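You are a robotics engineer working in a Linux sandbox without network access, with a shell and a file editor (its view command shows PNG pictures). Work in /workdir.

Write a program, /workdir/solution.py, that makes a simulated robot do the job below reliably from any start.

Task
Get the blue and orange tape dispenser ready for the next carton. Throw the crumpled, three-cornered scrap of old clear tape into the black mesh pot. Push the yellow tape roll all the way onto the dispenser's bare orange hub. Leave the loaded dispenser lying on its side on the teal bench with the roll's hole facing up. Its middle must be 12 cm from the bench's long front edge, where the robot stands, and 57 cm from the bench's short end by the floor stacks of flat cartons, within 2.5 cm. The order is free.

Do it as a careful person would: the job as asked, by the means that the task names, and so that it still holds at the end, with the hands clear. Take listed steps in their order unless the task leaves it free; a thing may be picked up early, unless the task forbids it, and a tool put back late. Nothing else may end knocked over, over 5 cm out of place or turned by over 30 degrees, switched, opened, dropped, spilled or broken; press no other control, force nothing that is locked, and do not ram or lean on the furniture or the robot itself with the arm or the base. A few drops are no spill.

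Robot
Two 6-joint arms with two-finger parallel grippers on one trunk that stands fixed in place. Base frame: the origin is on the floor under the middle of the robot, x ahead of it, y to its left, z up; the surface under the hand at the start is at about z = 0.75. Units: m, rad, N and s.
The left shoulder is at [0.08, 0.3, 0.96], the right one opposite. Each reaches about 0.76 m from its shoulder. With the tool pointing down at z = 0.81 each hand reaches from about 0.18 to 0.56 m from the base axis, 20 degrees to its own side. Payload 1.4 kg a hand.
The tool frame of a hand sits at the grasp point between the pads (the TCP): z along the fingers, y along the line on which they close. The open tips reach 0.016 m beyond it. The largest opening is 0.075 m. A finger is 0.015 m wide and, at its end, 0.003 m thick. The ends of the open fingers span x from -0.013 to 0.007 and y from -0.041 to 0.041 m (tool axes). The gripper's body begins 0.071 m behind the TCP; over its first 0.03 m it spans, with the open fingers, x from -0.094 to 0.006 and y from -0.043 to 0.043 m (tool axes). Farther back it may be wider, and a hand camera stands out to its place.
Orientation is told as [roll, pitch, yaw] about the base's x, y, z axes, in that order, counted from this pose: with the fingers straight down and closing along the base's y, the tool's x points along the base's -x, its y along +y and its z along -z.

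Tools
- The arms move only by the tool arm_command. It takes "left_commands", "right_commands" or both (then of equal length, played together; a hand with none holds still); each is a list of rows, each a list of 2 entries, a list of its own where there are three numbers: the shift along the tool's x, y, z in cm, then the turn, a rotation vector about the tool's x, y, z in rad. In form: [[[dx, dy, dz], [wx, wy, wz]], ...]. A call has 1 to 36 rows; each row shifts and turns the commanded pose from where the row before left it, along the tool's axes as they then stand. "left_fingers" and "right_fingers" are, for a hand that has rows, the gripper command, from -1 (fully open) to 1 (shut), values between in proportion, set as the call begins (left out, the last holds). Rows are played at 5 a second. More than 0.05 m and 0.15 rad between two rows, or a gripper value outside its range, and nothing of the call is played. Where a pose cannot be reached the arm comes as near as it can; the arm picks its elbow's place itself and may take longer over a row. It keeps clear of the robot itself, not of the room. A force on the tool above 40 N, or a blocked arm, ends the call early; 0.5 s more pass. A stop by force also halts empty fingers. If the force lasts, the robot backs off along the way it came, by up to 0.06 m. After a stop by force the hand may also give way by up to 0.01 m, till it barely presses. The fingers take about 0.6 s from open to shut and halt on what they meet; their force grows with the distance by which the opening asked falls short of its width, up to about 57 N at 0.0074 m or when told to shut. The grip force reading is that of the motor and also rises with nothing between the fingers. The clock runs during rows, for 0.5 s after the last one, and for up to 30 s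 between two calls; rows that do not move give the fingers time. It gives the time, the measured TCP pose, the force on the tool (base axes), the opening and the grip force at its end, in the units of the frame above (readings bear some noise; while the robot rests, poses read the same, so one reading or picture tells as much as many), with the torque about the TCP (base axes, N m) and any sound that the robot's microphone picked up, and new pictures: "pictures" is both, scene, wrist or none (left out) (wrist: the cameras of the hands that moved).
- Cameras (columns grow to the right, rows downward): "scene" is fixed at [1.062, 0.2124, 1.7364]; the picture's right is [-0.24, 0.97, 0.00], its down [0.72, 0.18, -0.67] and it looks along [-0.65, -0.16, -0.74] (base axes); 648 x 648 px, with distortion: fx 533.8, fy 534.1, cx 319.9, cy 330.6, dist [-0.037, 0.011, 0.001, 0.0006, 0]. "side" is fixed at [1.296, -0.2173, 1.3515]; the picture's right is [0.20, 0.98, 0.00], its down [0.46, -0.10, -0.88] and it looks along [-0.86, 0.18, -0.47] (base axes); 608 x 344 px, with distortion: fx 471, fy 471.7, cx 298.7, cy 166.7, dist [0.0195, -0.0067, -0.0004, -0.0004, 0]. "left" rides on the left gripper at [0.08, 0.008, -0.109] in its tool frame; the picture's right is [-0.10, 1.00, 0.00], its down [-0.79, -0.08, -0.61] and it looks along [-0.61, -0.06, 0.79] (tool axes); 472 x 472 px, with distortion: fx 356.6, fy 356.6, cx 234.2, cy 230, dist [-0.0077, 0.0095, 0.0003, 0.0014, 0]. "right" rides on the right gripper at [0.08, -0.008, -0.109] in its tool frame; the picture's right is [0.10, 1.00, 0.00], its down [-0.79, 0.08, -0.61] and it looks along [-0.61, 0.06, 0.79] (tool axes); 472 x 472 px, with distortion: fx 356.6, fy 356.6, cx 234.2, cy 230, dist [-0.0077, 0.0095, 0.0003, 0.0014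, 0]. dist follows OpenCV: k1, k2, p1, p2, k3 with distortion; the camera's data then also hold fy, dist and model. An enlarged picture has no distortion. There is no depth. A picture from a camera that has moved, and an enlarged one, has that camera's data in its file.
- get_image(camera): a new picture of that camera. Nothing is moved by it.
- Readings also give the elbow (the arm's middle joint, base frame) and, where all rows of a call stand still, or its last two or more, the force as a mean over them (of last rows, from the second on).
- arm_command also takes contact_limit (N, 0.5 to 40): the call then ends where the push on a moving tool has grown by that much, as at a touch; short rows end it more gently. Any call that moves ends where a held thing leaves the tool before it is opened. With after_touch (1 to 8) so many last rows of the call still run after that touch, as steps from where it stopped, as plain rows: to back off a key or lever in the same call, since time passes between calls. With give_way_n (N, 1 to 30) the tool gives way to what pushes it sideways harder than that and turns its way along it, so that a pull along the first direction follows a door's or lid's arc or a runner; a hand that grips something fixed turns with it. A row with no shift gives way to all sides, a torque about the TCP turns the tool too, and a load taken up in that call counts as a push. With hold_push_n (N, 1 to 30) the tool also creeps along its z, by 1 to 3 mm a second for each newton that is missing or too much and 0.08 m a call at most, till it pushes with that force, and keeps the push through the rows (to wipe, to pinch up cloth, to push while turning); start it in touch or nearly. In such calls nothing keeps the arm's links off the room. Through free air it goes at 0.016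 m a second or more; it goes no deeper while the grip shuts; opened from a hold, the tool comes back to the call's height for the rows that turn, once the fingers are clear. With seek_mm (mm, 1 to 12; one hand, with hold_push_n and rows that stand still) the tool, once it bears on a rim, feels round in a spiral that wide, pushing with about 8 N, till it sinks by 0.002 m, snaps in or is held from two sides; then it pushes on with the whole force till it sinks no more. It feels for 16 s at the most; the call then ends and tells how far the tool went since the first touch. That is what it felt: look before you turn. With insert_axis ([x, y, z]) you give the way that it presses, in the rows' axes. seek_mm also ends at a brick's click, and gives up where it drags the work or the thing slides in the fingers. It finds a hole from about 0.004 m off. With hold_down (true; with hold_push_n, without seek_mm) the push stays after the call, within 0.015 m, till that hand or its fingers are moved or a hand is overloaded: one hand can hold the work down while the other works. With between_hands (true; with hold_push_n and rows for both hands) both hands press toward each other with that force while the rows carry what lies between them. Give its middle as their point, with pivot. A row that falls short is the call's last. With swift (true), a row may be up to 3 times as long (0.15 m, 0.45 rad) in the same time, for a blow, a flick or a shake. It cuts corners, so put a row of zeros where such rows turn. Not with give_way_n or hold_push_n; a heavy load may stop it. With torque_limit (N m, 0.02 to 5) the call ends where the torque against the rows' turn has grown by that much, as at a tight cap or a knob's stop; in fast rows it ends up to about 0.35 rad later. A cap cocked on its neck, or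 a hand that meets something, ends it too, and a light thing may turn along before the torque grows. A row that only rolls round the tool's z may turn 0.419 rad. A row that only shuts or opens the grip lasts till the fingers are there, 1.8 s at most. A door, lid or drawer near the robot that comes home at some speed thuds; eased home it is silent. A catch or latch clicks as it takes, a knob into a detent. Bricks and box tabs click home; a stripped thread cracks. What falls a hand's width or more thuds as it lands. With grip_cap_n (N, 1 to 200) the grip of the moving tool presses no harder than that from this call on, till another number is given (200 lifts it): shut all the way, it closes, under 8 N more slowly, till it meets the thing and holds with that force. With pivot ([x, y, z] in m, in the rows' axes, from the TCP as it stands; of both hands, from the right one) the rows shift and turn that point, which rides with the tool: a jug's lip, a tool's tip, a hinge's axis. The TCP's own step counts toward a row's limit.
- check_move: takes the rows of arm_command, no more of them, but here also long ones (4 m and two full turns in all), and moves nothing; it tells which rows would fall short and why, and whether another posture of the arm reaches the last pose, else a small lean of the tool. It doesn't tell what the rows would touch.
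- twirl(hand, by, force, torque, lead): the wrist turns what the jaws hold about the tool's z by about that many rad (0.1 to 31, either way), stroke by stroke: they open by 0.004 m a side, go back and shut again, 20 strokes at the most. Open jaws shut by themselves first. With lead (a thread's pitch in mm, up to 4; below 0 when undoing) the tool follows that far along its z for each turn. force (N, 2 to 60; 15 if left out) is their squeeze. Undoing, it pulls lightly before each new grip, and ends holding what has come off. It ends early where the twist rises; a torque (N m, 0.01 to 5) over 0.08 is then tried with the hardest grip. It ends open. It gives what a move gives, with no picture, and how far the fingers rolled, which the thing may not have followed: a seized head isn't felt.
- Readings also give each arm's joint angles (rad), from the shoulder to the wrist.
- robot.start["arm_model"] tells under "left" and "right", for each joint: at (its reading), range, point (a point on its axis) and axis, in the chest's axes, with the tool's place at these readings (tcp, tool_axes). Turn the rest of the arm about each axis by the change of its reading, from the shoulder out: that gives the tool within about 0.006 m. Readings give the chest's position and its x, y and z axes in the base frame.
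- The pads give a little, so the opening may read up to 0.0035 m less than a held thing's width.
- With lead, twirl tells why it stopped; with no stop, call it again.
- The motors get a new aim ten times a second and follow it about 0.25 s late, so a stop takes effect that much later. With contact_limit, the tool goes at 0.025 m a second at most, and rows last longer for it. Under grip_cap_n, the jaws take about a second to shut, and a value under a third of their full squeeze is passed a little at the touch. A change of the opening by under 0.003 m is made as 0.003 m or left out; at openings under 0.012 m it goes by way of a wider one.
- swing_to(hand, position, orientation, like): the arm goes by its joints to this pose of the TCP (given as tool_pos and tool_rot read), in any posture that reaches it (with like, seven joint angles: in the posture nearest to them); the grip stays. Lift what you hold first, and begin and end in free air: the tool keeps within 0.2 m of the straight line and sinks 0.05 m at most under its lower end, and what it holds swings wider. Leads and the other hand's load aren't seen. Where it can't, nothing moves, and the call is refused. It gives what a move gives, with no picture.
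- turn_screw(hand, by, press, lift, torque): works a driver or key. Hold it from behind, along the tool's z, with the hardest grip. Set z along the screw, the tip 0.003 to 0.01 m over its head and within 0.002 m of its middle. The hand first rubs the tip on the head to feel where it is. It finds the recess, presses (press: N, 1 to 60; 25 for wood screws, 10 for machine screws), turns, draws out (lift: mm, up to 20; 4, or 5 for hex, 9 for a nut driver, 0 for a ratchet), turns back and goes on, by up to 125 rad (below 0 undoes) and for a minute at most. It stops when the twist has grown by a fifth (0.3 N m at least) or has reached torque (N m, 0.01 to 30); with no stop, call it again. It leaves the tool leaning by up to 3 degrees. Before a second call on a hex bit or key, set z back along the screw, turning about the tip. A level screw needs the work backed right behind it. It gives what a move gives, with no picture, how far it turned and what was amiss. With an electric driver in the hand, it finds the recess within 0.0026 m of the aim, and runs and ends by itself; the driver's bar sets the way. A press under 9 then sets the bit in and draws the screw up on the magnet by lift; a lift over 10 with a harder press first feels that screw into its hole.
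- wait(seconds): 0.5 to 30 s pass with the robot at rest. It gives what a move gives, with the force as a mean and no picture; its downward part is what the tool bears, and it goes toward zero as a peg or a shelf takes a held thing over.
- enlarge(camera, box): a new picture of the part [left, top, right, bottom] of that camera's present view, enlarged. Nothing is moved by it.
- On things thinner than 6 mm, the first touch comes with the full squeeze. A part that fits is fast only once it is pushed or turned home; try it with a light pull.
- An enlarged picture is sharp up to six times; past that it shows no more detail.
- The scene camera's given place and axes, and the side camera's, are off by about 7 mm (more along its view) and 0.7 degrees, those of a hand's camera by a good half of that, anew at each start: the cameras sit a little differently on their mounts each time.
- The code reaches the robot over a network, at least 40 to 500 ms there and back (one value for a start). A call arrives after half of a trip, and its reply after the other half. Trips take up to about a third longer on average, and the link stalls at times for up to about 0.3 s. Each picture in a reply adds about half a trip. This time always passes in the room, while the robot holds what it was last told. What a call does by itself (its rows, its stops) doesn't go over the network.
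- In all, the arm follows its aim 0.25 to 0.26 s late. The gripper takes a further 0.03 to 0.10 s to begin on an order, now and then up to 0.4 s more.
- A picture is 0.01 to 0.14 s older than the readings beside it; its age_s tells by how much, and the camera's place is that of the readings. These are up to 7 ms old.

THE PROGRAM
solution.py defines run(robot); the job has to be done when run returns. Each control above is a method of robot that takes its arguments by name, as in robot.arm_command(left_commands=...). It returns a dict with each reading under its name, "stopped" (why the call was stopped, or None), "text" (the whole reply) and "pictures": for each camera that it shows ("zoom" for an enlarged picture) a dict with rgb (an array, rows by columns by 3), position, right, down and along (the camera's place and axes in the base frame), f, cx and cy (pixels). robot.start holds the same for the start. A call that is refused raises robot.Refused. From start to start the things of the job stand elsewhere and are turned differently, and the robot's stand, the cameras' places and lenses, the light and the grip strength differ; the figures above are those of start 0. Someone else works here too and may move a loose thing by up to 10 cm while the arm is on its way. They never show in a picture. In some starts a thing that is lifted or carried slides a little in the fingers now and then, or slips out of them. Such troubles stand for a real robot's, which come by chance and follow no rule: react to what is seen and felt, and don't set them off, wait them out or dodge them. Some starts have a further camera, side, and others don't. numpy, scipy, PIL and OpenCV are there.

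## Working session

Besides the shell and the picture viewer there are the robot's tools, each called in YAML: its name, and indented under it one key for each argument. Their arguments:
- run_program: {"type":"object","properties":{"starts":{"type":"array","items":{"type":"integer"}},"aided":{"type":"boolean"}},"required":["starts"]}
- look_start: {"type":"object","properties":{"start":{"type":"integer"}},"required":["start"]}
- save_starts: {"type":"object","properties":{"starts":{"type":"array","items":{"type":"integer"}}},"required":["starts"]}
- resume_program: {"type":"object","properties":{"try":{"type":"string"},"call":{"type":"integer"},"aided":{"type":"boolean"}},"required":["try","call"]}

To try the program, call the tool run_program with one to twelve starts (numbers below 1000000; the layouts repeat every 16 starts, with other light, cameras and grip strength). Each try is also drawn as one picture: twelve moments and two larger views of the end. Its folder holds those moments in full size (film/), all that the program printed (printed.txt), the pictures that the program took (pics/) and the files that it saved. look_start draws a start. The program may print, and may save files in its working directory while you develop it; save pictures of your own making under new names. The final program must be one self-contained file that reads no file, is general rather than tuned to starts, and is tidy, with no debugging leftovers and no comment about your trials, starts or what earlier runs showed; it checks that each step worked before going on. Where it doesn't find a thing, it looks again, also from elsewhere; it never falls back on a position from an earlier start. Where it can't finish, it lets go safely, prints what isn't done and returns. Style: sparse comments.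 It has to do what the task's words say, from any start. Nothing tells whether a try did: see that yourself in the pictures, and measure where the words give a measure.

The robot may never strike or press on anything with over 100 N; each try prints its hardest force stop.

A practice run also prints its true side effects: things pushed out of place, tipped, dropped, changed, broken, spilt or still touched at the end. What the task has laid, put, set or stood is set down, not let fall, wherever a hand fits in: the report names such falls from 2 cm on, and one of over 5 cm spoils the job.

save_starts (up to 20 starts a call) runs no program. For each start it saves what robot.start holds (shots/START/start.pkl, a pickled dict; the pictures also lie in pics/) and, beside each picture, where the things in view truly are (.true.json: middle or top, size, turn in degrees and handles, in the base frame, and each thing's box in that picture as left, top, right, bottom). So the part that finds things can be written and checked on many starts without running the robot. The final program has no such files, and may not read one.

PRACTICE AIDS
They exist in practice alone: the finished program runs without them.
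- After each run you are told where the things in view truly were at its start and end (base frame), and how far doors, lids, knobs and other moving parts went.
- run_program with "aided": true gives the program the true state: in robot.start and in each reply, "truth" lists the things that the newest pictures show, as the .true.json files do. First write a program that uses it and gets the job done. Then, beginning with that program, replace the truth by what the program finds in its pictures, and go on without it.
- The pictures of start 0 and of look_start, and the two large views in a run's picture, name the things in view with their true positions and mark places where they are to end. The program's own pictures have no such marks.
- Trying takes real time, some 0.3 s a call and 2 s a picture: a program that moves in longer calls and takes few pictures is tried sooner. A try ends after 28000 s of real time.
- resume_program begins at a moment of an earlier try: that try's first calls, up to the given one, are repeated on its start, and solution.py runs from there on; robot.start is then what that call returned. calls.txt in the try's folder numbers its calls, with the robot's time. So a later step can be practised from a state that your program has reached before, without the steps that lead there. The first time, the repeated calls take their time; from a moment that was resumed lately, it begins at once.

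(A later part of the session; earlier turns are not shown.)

```bash
cd /workdir && ls runs | tail -8 && for s in 100 101; do echo == $s; cat runs/010_start$s/printed.txt | cut -c1-200 | head -120; done
```

```text
002_start15
003_start15
008_start1
009_start2
010_start100
010_start101
010_start102
010_start107
== 100
   move left 2.4 [0.2179 0.4887 0.9589] miss [-1.9 -1.4 -1.1] [-0.1  0.3  0.3] f [-3.0, -4.8, -3.6] op 0.0749
   move right 4.8 [ 0.2192 -0.49    0.9585] miss [-0.6 -0.1 -1.5] [0.1 0.2 0.1] f [-1.6, 1.2, -1.3] op 0.0749
  level scene [0.4415 0.194  0.791 ] [0.1337 0.3823] 0.91
  level side [0.4477 0.2045 0.7987] [ 0.1686 -0.1826] 0.87
  edges [[(464, array([ 0.2461, -0.0171,  0.75  ])), (81, array([ 0.3329, -0.5005,  0.75  ]))], [(433, array([ 0.2448, -0.0202,  0.75  ])), (93, array([ 0.3504, -0.5003,  0.75  ]))]]
  goal [0.3658 0.0617 0.75  ] corner [ 0.2484 -0.5009  0.75  ] slope -0.27237715172451027
survey 2.4 4.8
     ring roll 125 [0.4467 0.1999 0.7988] [0.16 0.02] 1.0
     ring hub 130 [0.4363 0.0488 0.7901] [ 0.28 -0.38] 0.99
     yaw 0.0 0 True
     yaw 0.79 118 False
     pot 0.82 [ 0.4859 -0.1689  0.848 ]
     in pot 0
     scrap 0.98 [0.3079 0.0191 0.755 ] 282
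     ring roll 124 [0.4437 0.1994 0.7964] [0.04 0.04] 1.0
     ring hub 120 [0.4117 0.04   0.7764] [1.18 0.22] 0.88
     yaw 0.0 0 True
     yaw 0.73 118 False
     pot 0.82 [ 0.4819 -0.1689  0.848 ]
     in pot 0
     scrap 0.76 [0.2999 0.0271 0.755 ] 264
  scene: roll [0.4467 0.1999 0.7988] hub [0.4404 0.0482 0.7938] 118 loaded False pot [ 0.4859 -0.1689  0.848 ] scrap (array([0.3079, 0.0191, 0.755 ]), np.float64(4.9218284906240095)) binned False off 
STEP bin_scrap
  plan the pot 1.52 [np.float64(0.298), np.float64(0.25), np.float64(-1.0), np.float64(1.0), array([0.024, 0.   , 0.01 ])] [] []
  plan the pot 1.52 [np.float64(0.298), np.float64(0.25), np.float64(-1.0), np.float64(1.0), array([0.024, 0.   , 0.01 ])] [] []
  plan the pot 1.29 [np.float64(0.298), np.float64(0.25), np.float64(-1.0), np.float64(1.2), array([0.026, 0.   , 0.005])] [] []
  plan the scrap 0.44 ['right', np.float64(0.0), np.float64(0.0), np.float64(0.058)] [102] [(0, np.float64(0.0))]
  plan the pot 1.52 [np.float64(0.298), np.float64(0.25), np.float64(-1.0), np.float64(1.0), array([0.024, 0.   , 0.01 ])] [] []
   move right 11.8 [0.3068 0.0258 0.8822] miss [ 0.5 -1.1  0.2] [ 0.2  0.2 -0.2] f [1.3, 2.3, 1.4] op 0.0581
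     scrap 1.0 [0.2999 0.0561 0.755 ] 282
   move right 13.5 [0.298  0.0658 0.807 ] miss [-0.3  1.9  0. ] [ 0.3 -0.2 -0.1] f [-4.0, -7.4, 1.0] op 0.0581
     scrap 1.0 [0.2909 0.0501 0.755 ] 282
   move right 15.0 [0.2882 0.0582 0.7715] miss [-1.1  0.3 -2.5] [-0.1  0.1 -0.1] f [-0.3, -2.4, 2.5] op 0.0581
   move right 16.1 [0.2906 0.058  0.7703] miss [1.3 0.1 8.3] [ 0.1 -0.1 -0.3] f [0.4, 2.1, 5.5] op 0.0577
   grip right 19.9 0 -> 0.0234 9.4 [0.2904 0.0564 0.771 ] 
the right hand was stopped: stopped in row 3 (right hand): the held thing left the tool; the commanded pose is now the measured one
   grip right 23.1 0.03 -> 0.0301 0.0 [0.2911 0.0547 0.8282] 
   move right 28.5 [ 0.2184 -0.4913  0.9588] miss [-1.4 -1.4 -1.2] [ 0.4 -0.   0.2] f [-0.7, 0.4, -0.3] op 0.0301
survey 2.4 28.5
     ring roll 125 [0.4468 0.1998 0.7988] [0.15 0.02] 1.0
     ring hub 129 [0.4367 0.0487 0.7905] [ 0.24 -0.32] 0.99
     yaw 0.0 0 True
     yaw 0.79 118 False
     pot 0.82 [ 0.4859 -0.1689  0.848 ]
     in pot 0
     scrap 0.98 [0.3139 0.0191 0.755 ] 282
     ring roll 124 [0.4439 0.1995 0.7965] [0.03 0.03] 1.0
     ring hub 119 [0.4127 0.0403 0.777 ] [1.14 0.23] 0.88
     yaw 0.0 0 True
     yaw 0.74 118 False
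     pot 0.81 [ 0.4819 -0.1689  0.848 ]
     in pot 0
     scrap 0.61 [0.3039 0.0331 0.755 ] 258
  scene: roll [0.4468 0.1998 0.7988] hub [0.4404 0.0482 0.7938] 118 loaded False pot [ 0.4859 -0.1689  0.848 ] scrap (array([0.3139, 0.0191, 0.755 ]), np.float64(4.9218284906240095)) binned False off 
STEP bin_scrap
  plan the pot 1.52 [np.float64(0.298), np.float64(0.25), np.float64(-1.0), np.float64(1.0), array([0.024, 0.   , 0.01 ])] [] []
  plan the pot 1.52 [np.float64(0.298), np.float64(0.25), np.float64(-1.0), np.float64(1.0), array([0.024, 0.   , 0.01 ])] [] []
  plan the pot 1.29 [np.float64(0.298), np.float64(0.25), np.float64(-1.0), np.float64(1.2), array([0.026, 0.   , 0.005])] [] []
  plan the pot 1.52 [np.float64(0.298), np.float64(0.25), np.float64(-1.0), np.float64(1.0), array([0.024, 0.   , 0.01 ])] [] []
  plan the pot 1.52 [np.float64(0.298), np.float64(0.25), np.float64(-1.0), np.float64(1.0), array([0.024, 0.   , 0.01 ])] [] []
  plan the pot 1.29 [np.float64(0.298), np.float64(0.25), np.float64(-1.0), np.float64(1.2), array([0.026, 0.   , 0.005])] [] []
  plan the pot 1.52 [np.float64(0.298), np.float64(0.25), np.float64(-1.0), np.float64(1.0), array([0.024, 0.   , 0.01 ])] [] []
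  plan the pot 1.52 [np.float64(0.298), np.float64(0.25), np.float64(-1.0), np.float64(1.0), array([0.024, 0.   , 0.01 ])] [] []
  plan the pot 1.29 [np.float64(0.298), np.float64(0.25), np.float64(-1.0), np.float64(1.2), array([ 0.026,  0.   , -0.   ])] [] []
  plan the scrap 0.63 ['right', np.float64(0.0), np.float64(0.0), np.float64(0.046)] [102] [(0, np.float64(0.0))]
  plan the pot 1.52 [np.float64(0.298), np.float64(0.25), np.float64(-1.0), np.float64(1.0), array([0.024, 0.   , 0.01 ])] [] []
   move right 35.1 [0.31   0.0282 0.8819] miss [-2.3  1.3 -0.1] [ 0.3 -0.2 -0.4] f [0.4, 0.0, 3.0] op 0.0458
     scrap 1.0 [0.3049 0.0561 0.755 ] 282
   move right 36.8 [0.3023 0.0624 0.8086] miss [-1.  -1.5  1.6] [ 0.3 -0.1 -0.2] f [-2.9, -5.5, 1.4] op 0.0458
     scrap 1.0 [0.2979 0.0511 0.755 ] 282
   move right 38.2 [0.2976 0.0582 0.7754] miss [ 1.3 -0.7  1.4] [ 0.5 -0.2 -0.1] f [0.2, 1.4, 1.6] op 0.0458
   move right 39.6 [0.2968 0.0578 0.77  ] miss [ 0.5 -1.1  8. ] [-0.4 -0.7 -0.2] f [-2.9, -4.7, 4.8] op 0.0458
   grip right 43.0 0 -> 0.0255 9.3 [0.2982 0.0594 0.7693] 
the right hand was stopped: stopped in row 3 (right hand): the held thing left the tool; the commanded pose is now the measured one
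   grip right 46.5 0.03 -> 0.0301 0.0 [0.2982 0.0599 0.8281] 
   move right 51.9 [ 0.2183 -0.4886  0.957 ] miss [-1.5  1.3 -3. ] [0.6 0.1 0.1] f [0.8, 0.1, -0.6] op 0.0301
survey 2.4 51.9
     ring roll 125 [0.4468 0.1998 0.7989] [0.15 0.02] 1.0
     ring hub 130 [0.4362 0.0488 0.7901] [ 0.31 -0.4 ] 0.99
     yaw 0.0 0 True
     yaw 0.8 118 False
     pot 0.82 [ 0.4859 -0.1689  0.848 ]
     in pot 0
     scrap 0.98 [0.3179 0.0211 0.755 ] 282
     ring roll 124 [0.4439 0.1995 0.7965] [0.02 0.02] 1.0
     ring hub 119 [0.4125 0.0402 0.7769] [1.16 0.24] 0.88
     yaw 0.0 0 True
     yaw 0.72 118 False
     pot 0.81 [ 0.4819 -0.1689  0.848 ]
     in pot 0
     scrap 0.55 [0.3059 0.0351 0.755 ] 258
  scene: roll [0.4468 0.1998 0.7989] hub [0.4404 0.0482 0.7938] 118 loaded False pot [ 0.4859 -0.1689  0.848 ] scrap (array([0.3179, 0.0211, 0.755 ]), np.float64(4.9218284906240095)) binned False off 
STEP bin_scrap
  plan the pot 1.52 [np.float64(0.298), np.float64(0.25), np.float64(-1.0), np.float64(1.0), array([0.024, 0.   , 0.01 ])] [] []
  plan the pot 1.52 [np.float64(0.298), np.float64(0.25), np.float64(-1.0), np.float64(1.0), array([0.024, 0.   , 0.01 ])] [] []
  plan the pot 1.29 [np.float64(0.298), np.float64(0.25), np.float64(-1.0), np.float64(1.2), array([0.026, 0.   , 0.005])] [] []
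  plan the pot 1.52 [np.float64(0.298), np.float64(0.25), np.float64(-1.0), np.float64(1.0), array([0.024, 0.   , 0.01 ])] [] []
  plan the pot 1.52 [np.float64(0.298), np.float64(0.25), np.float64(-1.0), np.float64(1.0), array([0.024, 0.   , 0.01 ])] [] []
  plan the pot 1.29 [np.float64(0.298), np.float64(0.25), np.float64(-1.0), np.float64(1.2), array([0.026, 0.   , 0.005])] [] []
  plan the pot 1.52 [np.float64(0.298), np.float64(0.25), np.float64(-1.0), np.float64(1.0), array([0.024, 0.   , 0.01 ])] [] []
  plan the pot 1.52 [np.float64(0.298), np.float64(0.25), np.float64(-1.0), np.float64(1.0), array([0.024, 0.   , 0.01 ])] [] []
  plan the pot 1.29 [np.float64(0.298), np.float64(0.25), np.float64(-1.0), np.float64(1.2), array([ 0.026,  0.   , -0.   ])] [] []
  plan the pot 1.52 [np.float64(0.298), np.float64(0.25), np.float64(-1.0), np.float64(1.0), array([0.024, 0.   , 0.01 ])] [] []
  plan the pot 1.52 [np.float64(0.298), np.float64(0.25), np.float64(-1.0), np.float64(1.0), array([0.024, 0.   , 0.01 ])] [] []
  plan the pot 1.52 [np.float64(0.298), np.float64(0.25), np.float64(-1.0), np.float64(1.0), array([0.016, 0.   , 0.01 ])] [] []
  plan the pot 1.52 [np.float64(0.298), np.float64(0.25), np.float64(-1.0), np.float64(1.0), array([0.024, 0.   , 0.01 ])] [] []
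  plan the pot 1.52 [np.float64(0.298), np.float64(0.25), np.float64(-1.0), np.float64(1.0), array([0.024, 0.   , 0.01 ])] [] []
  plan the pot 1.29 [np.float64(0.298), np.float64(0.25), np.float64(-1.0), np.float64(1.2), array([0.026, 0.   , 0.005])] [] []
  plan the pot 1.29 [np.float64(0.298), np.float64(0.25), np.float64(-1.0), np.float64(1.2), array([0.026, 0.   , 0.005])] [] []
  plan the pot 1.7 [np.float64(0.298), np.float64(0.25), np.float64(-1.0), np.float64(0.8), array([0.022, 0.   , 0.015])] [] []
  plan the pot 1.29 [np.float64(0.298), np.float64(0.25), np.float64(-1.0), np.float64(1.2), array([ 0.026,  0.   , -0.   ])] [] []
  plan the pot 1.29 [np.float64(0.298), np.float64(0.25), np.float64(-1.0), np.float64(1.2), array([0.026, 0.   , 0.005])] [] []
  plan the pot 1.29 [np.float64(0.298), np.float64(0.25), np.float64(-1.0), np.float64(1.2), array([0.026, 0.   , 0.005])] [] []
  plan the pot 1.7 [np.float64(0.298), np.float64(0.25), np.float64(-1.0), np.float64(0.8), array([0.022, 0.   , 0.015])] [] []
  plan the scrap 0.83 ['right', np.float64(0.0), np.float64(0.0), np.float64(0.046)] [102] [(7, np.float64(-0.13))]
  plan the pot 1.52 [np.float64(0.298), np.float64(0.25), np.float64(-1.0), np.float64(1.0), array([0.024, 0.   , 0.01 ])] [] []
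   move right 59.2 [0.3027 0.03   0.8819] miss [ 1.6  4.3 -0.6] [ 0.6 -0.3 -0.1] f [1.5, 1.4, 3.1] op 0.0458
     scrap 1.0 [0.3079 0.0611 0.755 ] 282
   move right 60.9 [0.3    0.0704 0.8104] miss [-0.6  2.7  2.2] [ 0.3 -0.1  0.3] f [-3.0, -5.4, 0.9] op 0.0458
     scrap 1.0 [0.3009 0.0541 0.755 ] 282
== 101
   move left 2.4 [0.2181 0.4895 0.9592] miss [-2.  -0.5 -0.8] [-0.3  0.3  0.2] f [-0.6, -2.2, -0.8] op 0.075
   move right 4.8 [ 0.2203 -0.4884  0.9584] miss [ 0.2  1.6 -1.6] [ 0.5  0.2 -0.1] f [-3.0, 4.0, -3.4] op 0.075
  level scene [0.3996 0.2313 0.7969] [-0.3154 -0.9376] 0.97
  level side [0.4062 0.1958 0.7939] [-0.0347  0.1351] 0.79
  edges [[(471, array([ 0.1957, -0.022 ,  0.75  ])), (134, array([ 0.323 , -0.4939,  0.75  ]))], [(410, array([0.1999, 0.0196, 0.75  ])), (106, array([ 0.307 , -0.4955,  0.75  ]))]]
  goal [0.3171 0.0683 0.75  ] corner [ 0.188  -0.4917  0.75  ] slope 0.9299158933631204
survey 2.4 4.8
     ring roll 99 [0.3992 0.2059 0.7967] [-0.06 -0.02] 1.0
     ring hub 138 [0.4876 0.0678 0.7893] [0.24 0.13] 1.0
     yaw 0.0 0 True
     yaw 0.67 120 False
     pot 0.83 [ 0.3675 -0.2317  0.848 ]
     in pot 0
     scrap 0.98 [ 0.2415 -0.1997  0.755 ] 204
     ring roll 101 [0.3983 0.2064 0.797 ] [0.15 0.08] 1.0
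     ring hub 105 [0.4816 0.0691 0.787 ] [0.88 0.07] 0.83
     yaw 0.0 0 True
     yaw 0.68 120 False
     pot 0.7 [ 0.3775 -0.2337  0.848 ]
     in pot 0
     scrap 0.9 [ 0.2555 -0.2017  0.755 ] 204
  scene: roll [0.3992 0.2059 0.7967] hub [0.4901 0.0697 0.7938] 120 loaded False pot [ 0.3675 -0.2317  0.848 ] scrap (array([ 0.2415, -0.1997,  0.755 ]), np.float64(3.5604716740684323)) binned False o
STEP bin_scrap
  plan the pot 2.08 [np.float64(1.019), np.float64(0.0), np.float64(-1.0), np.float64(1.2), array([ 0.026,  0.   , -0.   ])] [] []
  plan the pot 2.08 [np.float64(1.019), np.float64(0.0), np.float64(-1.0), np.float64(1.2), array([ 0.026,  0.   , -0.   ])] [] []
  plan the pot 1.89 [np.float64(0.219), np.float64(0.0), np.float64(-1.0), np.float64(1.0), array([0.024, 0.   , 0.01 ])] [] []
  plan the pot 2.08 [np.float64(1.019), np.float64(0.0), np.float64(-1.0), np.float64(1.2), array([ 0.026,  0.   , -0.   ])] [] []
  plan the pot 2.08 [np.float64(1.019), np.float64(0.0), np.float64(-1.0), np.float64(1.2), array([ 0.026,  0.   , -0.   ])] [] []
  plan the pot 2.08 [np.float64(1.019), np.float64(0.0), np.float64(-1.0), np.float64(1.2), array([ 0.026,  0.   , -0.   ])] [] []
  plan the pot 1.89 [np.float64(0.219), np.float64(0.0), np.float64(-1.0), np.float64(1.0), array([0.024, 0.   , 0.01 ])] [] []
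  plan the pot 2.09 [np.float64(1.019), np.float64(0.0), np.float64(-1.0), np.float64(1.2), array([0.026, 0.   , 0.005])] [] []
  plan the pot 2.08 [np.float64(1.019), np.float64(0.0), np.float64(-1.0), np.float64(1.2), array([ 0.026,  0.   , -0.   ])] [] []
  plan the pot 2.08 [np.float64(1.019), np.float64(0.0), np.float64(-1.0), np.float64(1.2), array([ 0.026,  0.   , -0.   ])] [] []
  plan the pot 2.09 [np.float64(1.019), np.float64(0.0), np.float64(-1.0), np.float64(1.2), array([0.026, 0.   , 0.005])] [] []
  plan the pot 1.47 [np.float64(0.219), np.float64(0.0), np.float64(-1.0), np.float64(0.8), array([0.022, 0.   , 0.015])] [] []
  plan the pot 2.08 [np.float64(1.019), np.float64(0.0), np.float64(-1.0), np.float64(1.2), array([ 0.026,  0.   , -0.   ])] [] []
  plan the pot 1.89 [np.float64(0.219), np.float64(0.0), np.float64(-1.0), np.float64(1.0), array([0.024, 0.   , 0.01 ])] [] []
  plan the pot 2.09 [np.float64(1.019), np.float64(0.0), np.float64(-1.0), np.float64(1.2), array([0.026, 0.   , 0.005])] [] []
  plan the pot 2.09 [np.float64(1.019), np.float64(0.0), np.float64(-1.0), np.float64(1.2), array([0.026, 0.   , 0.005])] [] []
  plan the pot 1.47 [np.float64(0.219), np.float64(0.0), np.float64(-1.0), np.float64(0.8), array([0.022, 0.   , 0.015])] [] []
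  plan the pot 2.08 [np.float64(1.019), np.float64(0.0), np.float64(-1.0), np.float64(1.2), array([ 0.026,  0.   , -0.   ])] [] []
  plan the pot 2.08 [np.float64(1.019), np.float64(0.0), np.float64(-1.0), np.float64(1.2), array([ 0.026,  0.   , -0.   ])] [] []
  plan the pot 2.08 [np.float64(1.019), np.float64(0.0), np.float64(-1.0), np.float64(1.2), array([ 0.026,  0.   , -0.   ])] [] []
  plan the pot 2.08 [np.float64(1.019), np.float64(0.0), np.float64(-1.0), np.float64(1.2), array([ 0.026,  0.   , -0.   ])] [] []
  plan the pot 1.56 [np.float64(0.219), np.float64(0.0), np.float64(-1.0), np.float64(0.6), array([0.018, 0.   , 0.019])] [] []
  plan the pot 1.89 [np.float64(0.219), np.float64(0.0), np.float64(-1.0), np.float64(1.0), array([0.024, 0.   , 0.01 ])] [] []
  plan the pot 2.09 [np.float64(1.019), np.float64(0.0), np.float64(-1.0), np.float64(1.2), array([0.026, 0.   , 0.005])] [] []
  plan the pot 2.09 [np.float64(1.019), np.float64(0.0), np.float64(-1.0), np.float64(1.2), array([0.026, 0.   , 0.005])] [] []
  plan the pot 1.47 [np.float64(0.219), np.float64(0.0), np.float64(-1.0), np.float64(0.8), array([0.022, 0.   , 0.015])] [] []
  plan the pot 2.08 [np.float64(1.019), np.float64(0.0), np.float64(-1.0), np.float64(1.2), array([ 0.026,  0.   , -0.   ])] [] []
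  plan the pot 2.08 [np.float64(1.019), np.float64(0.0), np.float64(-1.0), np.float64(1.2), array([ 0.026,  0.   , -0.   ])] [] []
  plan the pot 2.08 [np.float64(1.019), np.float64(0.0), np.float64(-1.0), np.float64(1.2), array([ 0.026,  0.   , -0.   ])] [] []
  plan the pot 2.08 [np.float64(1.019), np.float64(0.0), np.float64(-1.0), np.float64(1.2), array([ 0.026,  0.   , -0.   ])] [] []
  plan the pot 1.56 [np.float64(0.219), np.float64(0.0), np.float64(-1.0), np.float64(0.6), array([0.018, 0.   , 0.019])] [] []
  plan the scrap 1.93 ['right', np.float64(0.0), np.float64(0.0), np.float64(0.058)] [38] [(14, np.float64(-0.25))]
  plan the pot 1.89 [np.float64(0.219), np.float64(0.0), np.float64(-1.0), np.float64(1.0), array([0.024, 0.   , 0.01 ])] [] []
   move right 13.3 [ 0.2285 -0.1756  0.879 ] miss [-1.9 -2.5 -2.2] [ 0.   0.2 -0.2] f [-4.2, -2.3, 0.1] op 0.058
     scrap 0.99 [ 0.2315 -0.1947  0.755 ] 204
   move right 14.9 [ 0.231  -0.1827  0.809 ] miss [-0.9  0.   0.4] [-0.1  0.2 -0.2] f [-1.6, 1.3, 2.5] op 0.058
     scrap 0.97 [ 0.2295 -0.1997  0.755 ] 204
   move right 16.4 [ 0.2335 -0.1954  0.7759] miss [-1.5 -1.3 -0.7] [-0.2  0.2 -0.2] f [0.0, 0.9, 1.8] op 0.058
   move right 17.6 [ 0.2336 -0.1968  0.7703] miss [-3.3 -0.4  5.3] [-0.2  0.4  0.1] f [-3.7, 0.2, 9.8] op 0.058
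   grip right 22.2 0 -> 0.0107 13.3 [ 0.233  -0.2006  0.7686] 
the right hand was stopped: stopped in row 3 (right hand): the held thing left the tool; the commanded pose is now the measured one
   grip right 24.9 0.03 -> 0.0299 0.0 [ 0.2323 -0.2008  0.824 ] 
   move right 28.9 [ 0.22   -0.489   0.9583] miss [-0.1  1.  -1.7] [0.1 0.2 0.2] f [-2.8, 5.4, -3.1] op 0.0299
survey 2.4 28.9
     ring roll 99 [0.3993 0.2059 0.7968] [-0.06 -0.01] 1.0
     ring hub 138 [0.4874 0.0676 0.7888] [0.22 0.24] 1.0
     yaw 0.0 0 True
     yaw 0.69 120 False
     pot 0.83 [ 0.3675 -0.2317  0.848 ]
     in pot 0
     scrap 0.99 [ 0.2495 -0.2017  0.755 ] 216
     ring roll 101 [0.3986 0.2065 0.7971] [0.14 0.08] 1.0
     ring hub 105 [0.4821 0.0692 0.7873] [0.85 0.05] 0.83
     yaw 0.0 0 True
     yaw 0.66 120 False
     pot 0.69 [ 0.3775 -0.2337  0.848 ]
     in pot 0
     scrap 0.99 [ 0.2635 -0.2037  0.755 ] 216
  scene: roll [0.3993 0.2059 0.7968] hub [0.4901 0.0697 0.7938] 120 loaded False pot [ 0.3675 -0.2317  0.848 ] scrap (array([ 0.2495, -0.2017,  0.755 ]), np.float64(3.7699111843077517)) binned False o
STEP bin_scrap
  plan the pot 1.89 [np.float64(0.219), np.float64(0.0), np.float64(-1.0), np.float64(1.0), array([0.024, 0.   , 0.01 ])] [] []
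  plan the pot 1.89 [np.float64(0.219), np.float64(0.0), np.float64(-1.0), np.float64(1.0), array([0.024, 0.   , 0.01 ])] [] []
  plan the pot 2.09 [np.float64(1.019), np.float64(0.0), np.float64(-1.0), np.float64(1.2), array([0.026, 0.   , 0.005])] [] []
  plan the pot 1.47 [np.float64(0.219), np.float64(0.0), np.float64(-1.0), np.float64(0.8), array([0.022, 0.   , 0.015])] [] []
  plan the pot 2.08 [np.float64(1.019), np.float64(0.0), np.float64(-1.0), np.float64(1.2), array([ 0.026,  0.   , -0.   ])] [] []
  plan the pot 2.09 [np.float64(1.019), np.float64(0.0), np.float64(-1.0), np.float64(1.2), array([0.026, 0.   , 0.005])] [] []
  plan the pot 1.47 [np.float64(0.219), np.float64(0.0), np.float64(-1.0), np.float64(0.8), array([0.022, 0.   , 0.015])] [] []
  plan the pot 1.89 [np.float64(0.219), np.float64(0.0), np.float64(-1.0), np.float64(1.0), array([0.024, 0.   , 0.01 ])] [] []
  plan the pot 2.09 [np.float64(1.019), np.float64(0.0), np.float64(-1.0), np.float64(1.2), array([0.026, 0.   , 0.005])] [] []
  plan the pot 1.47 [np.float64(0.219), np.float64(0.0), np.float64(-1.0), np.float64(0.8), array([0.022, 0.   , 0.015])] [] []
  plan the pot 1.89 [np.float64(0.219), np.float64(0.0), np.float64(-1.0), np.float64(1.0), array([0.024, 0.   , 0.01 ])] [] []
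  plan the pot 2.09 [np.float64(1.019), np.float64(0.0), np.float64(-1.0), np.float64(1.2), array([0.026, 0.   , 0.005])] [] []
  plan the pot 1.47 [np.float64(0.219), np.float64(0.0), np.float64(-1.0), np.float64(0.8), array([0.022, 0.   , 0.015])] [] []
  plan the pot 2.08 [np.float64(1.019), np.float64(0.0), np.float64(-1.0), np.float64(1.2), array([ 0.026,  0.   , -0.   ])] [] []
  plan the pot 1.56 [np.float64(0.219), np.float64(0.0), np.float64(-1.0), np.float64(0.6), array([0.018, 0.   , 0.019])] [] []
  plan the pot 2.08 [np.float64(1.019), np.float64(0.0), np.float64(-1.0), np.float64(1.2), array([ 0.026,  0.   , -0.   ])] [] []
  plan the pot 1.89 [np.float64(0.219), np.float64(0.0), np.float64(-1.0), np.float64(1.0), array([0.024, 0.   , 0.01 ])] [] []
  plan the pot 1.89 [np.float64(0.219), np.float64(0.0), np.float64(-1.0), np.float64(1.0), array([0.024, 0.   , 0.01 ])] [] []
  plan the pot 2.09 [np.float64(1.019), np.float64(0.0), np.float64(-1.0), np.float64(1.2), array([0.026, 0.   , 0.005])] [] []
  plan the pot 1.47 [np.float64(0.219), np.float64(0.0), np.float64(-1.0), np.float64(0.8), array([0.022, 0.   , 0.015])] [] []
  plan the pot 2.08 [np.float64(1.019), np.float64(0.0), np.float64(-1.0), np.float64(1.2), array([ 0.026,  0.   , -0.   ])] [] []
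  plan the pot 2.08 [np.float64(1.019), np.float64(0.0), np.float64(-1.0), np.float64(1.2), array([ 0.026,  0.   , -0.   ])] [] []
  plan the pot 1.56 [np.float64(0.219), np.float64(0.0), np.float64(-1.0), np.float64(0.6), array([0.018, 0.   , 0.019])] [] []
  plan the pot 2.09 [np.float64(1.019), np.float64(0.0), np.float64(-1.0), np.float64(1.2), array([0.026, 0.   , 0.005])] [] []
  plan the pot 1.47 [np.float64(0.219), np.float64(0.0), np.float64(-1.0), np.float64(0.8), array([0.022, 0.   , 0.015])] [] []
  plan the pot 2.08 [np.float64(1.019), np.float64(0.0), np.float64(-1.0), np.float64(1.2), array([ 0.026,  0.   , -0.   ])] [] []
  plan the pot 1.89 [np.float64(0.219), np.float64(0.0), np.float64(-1.0), np.float64(1.0), array([0.024, 0.   , 0.01 ])] [] []
  plan the pot 2.09 [np.float64(1.019), np.float64(0.0), np.float64(-1.0), np.float64(1.2), array([0.026, 0.   , 0.005])] [] []
  plan the pot 1.47 [np.float64(0.219), np.float64(0.0), np.float64(-1.0), np.float64(0.8), array([0.022, 0.   , 0.015])] [] []
  plan the pot 2.09 [np.float64(1.019), np.float64(0.0), np.float64(-1.0), np.float64(1.2), array([0.026, 0.   , 0.005])] [] []
  plan the pot 1.47 [np.float64(0.219), np.float64(0.0), np.float64(-1.0), np.float64(0.8), array([0.022, 0.   , 0.015])] [] []
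  plan the scrap 1.53 ['right', np.float64(0.0), np.float64(0.0), np.float64(0.058)] [50] [(14, np.float64(-0.25))]
  plan the pot 1.89 [np.float64(0.219), np.float64(0.0), np.float64(-1.0), np.float64(1.0), array([0.024, 0.   , 0.01 ])] [] []
   move right 36.2 [ 0.2351 -0.1785  0.8819] miss [ 1.9 -0.5  0.7] [0.2 0.1 0. ] f [1.5, 3.4, 1.7] op 0.058
     scrap 1.0 [ 0.2425 -0.1977  0.755 ] 216
   move right 37.9 [ 0.239  -0.1864  0.8076] miss [-1.4 -0.5 -1. ] [0.1 0.1 0. ] f [-1.6, 0.2, 2.0] op 0.058
     scrap 1.0 [ 0.2395 -0.2037  0.755 ] 216
```

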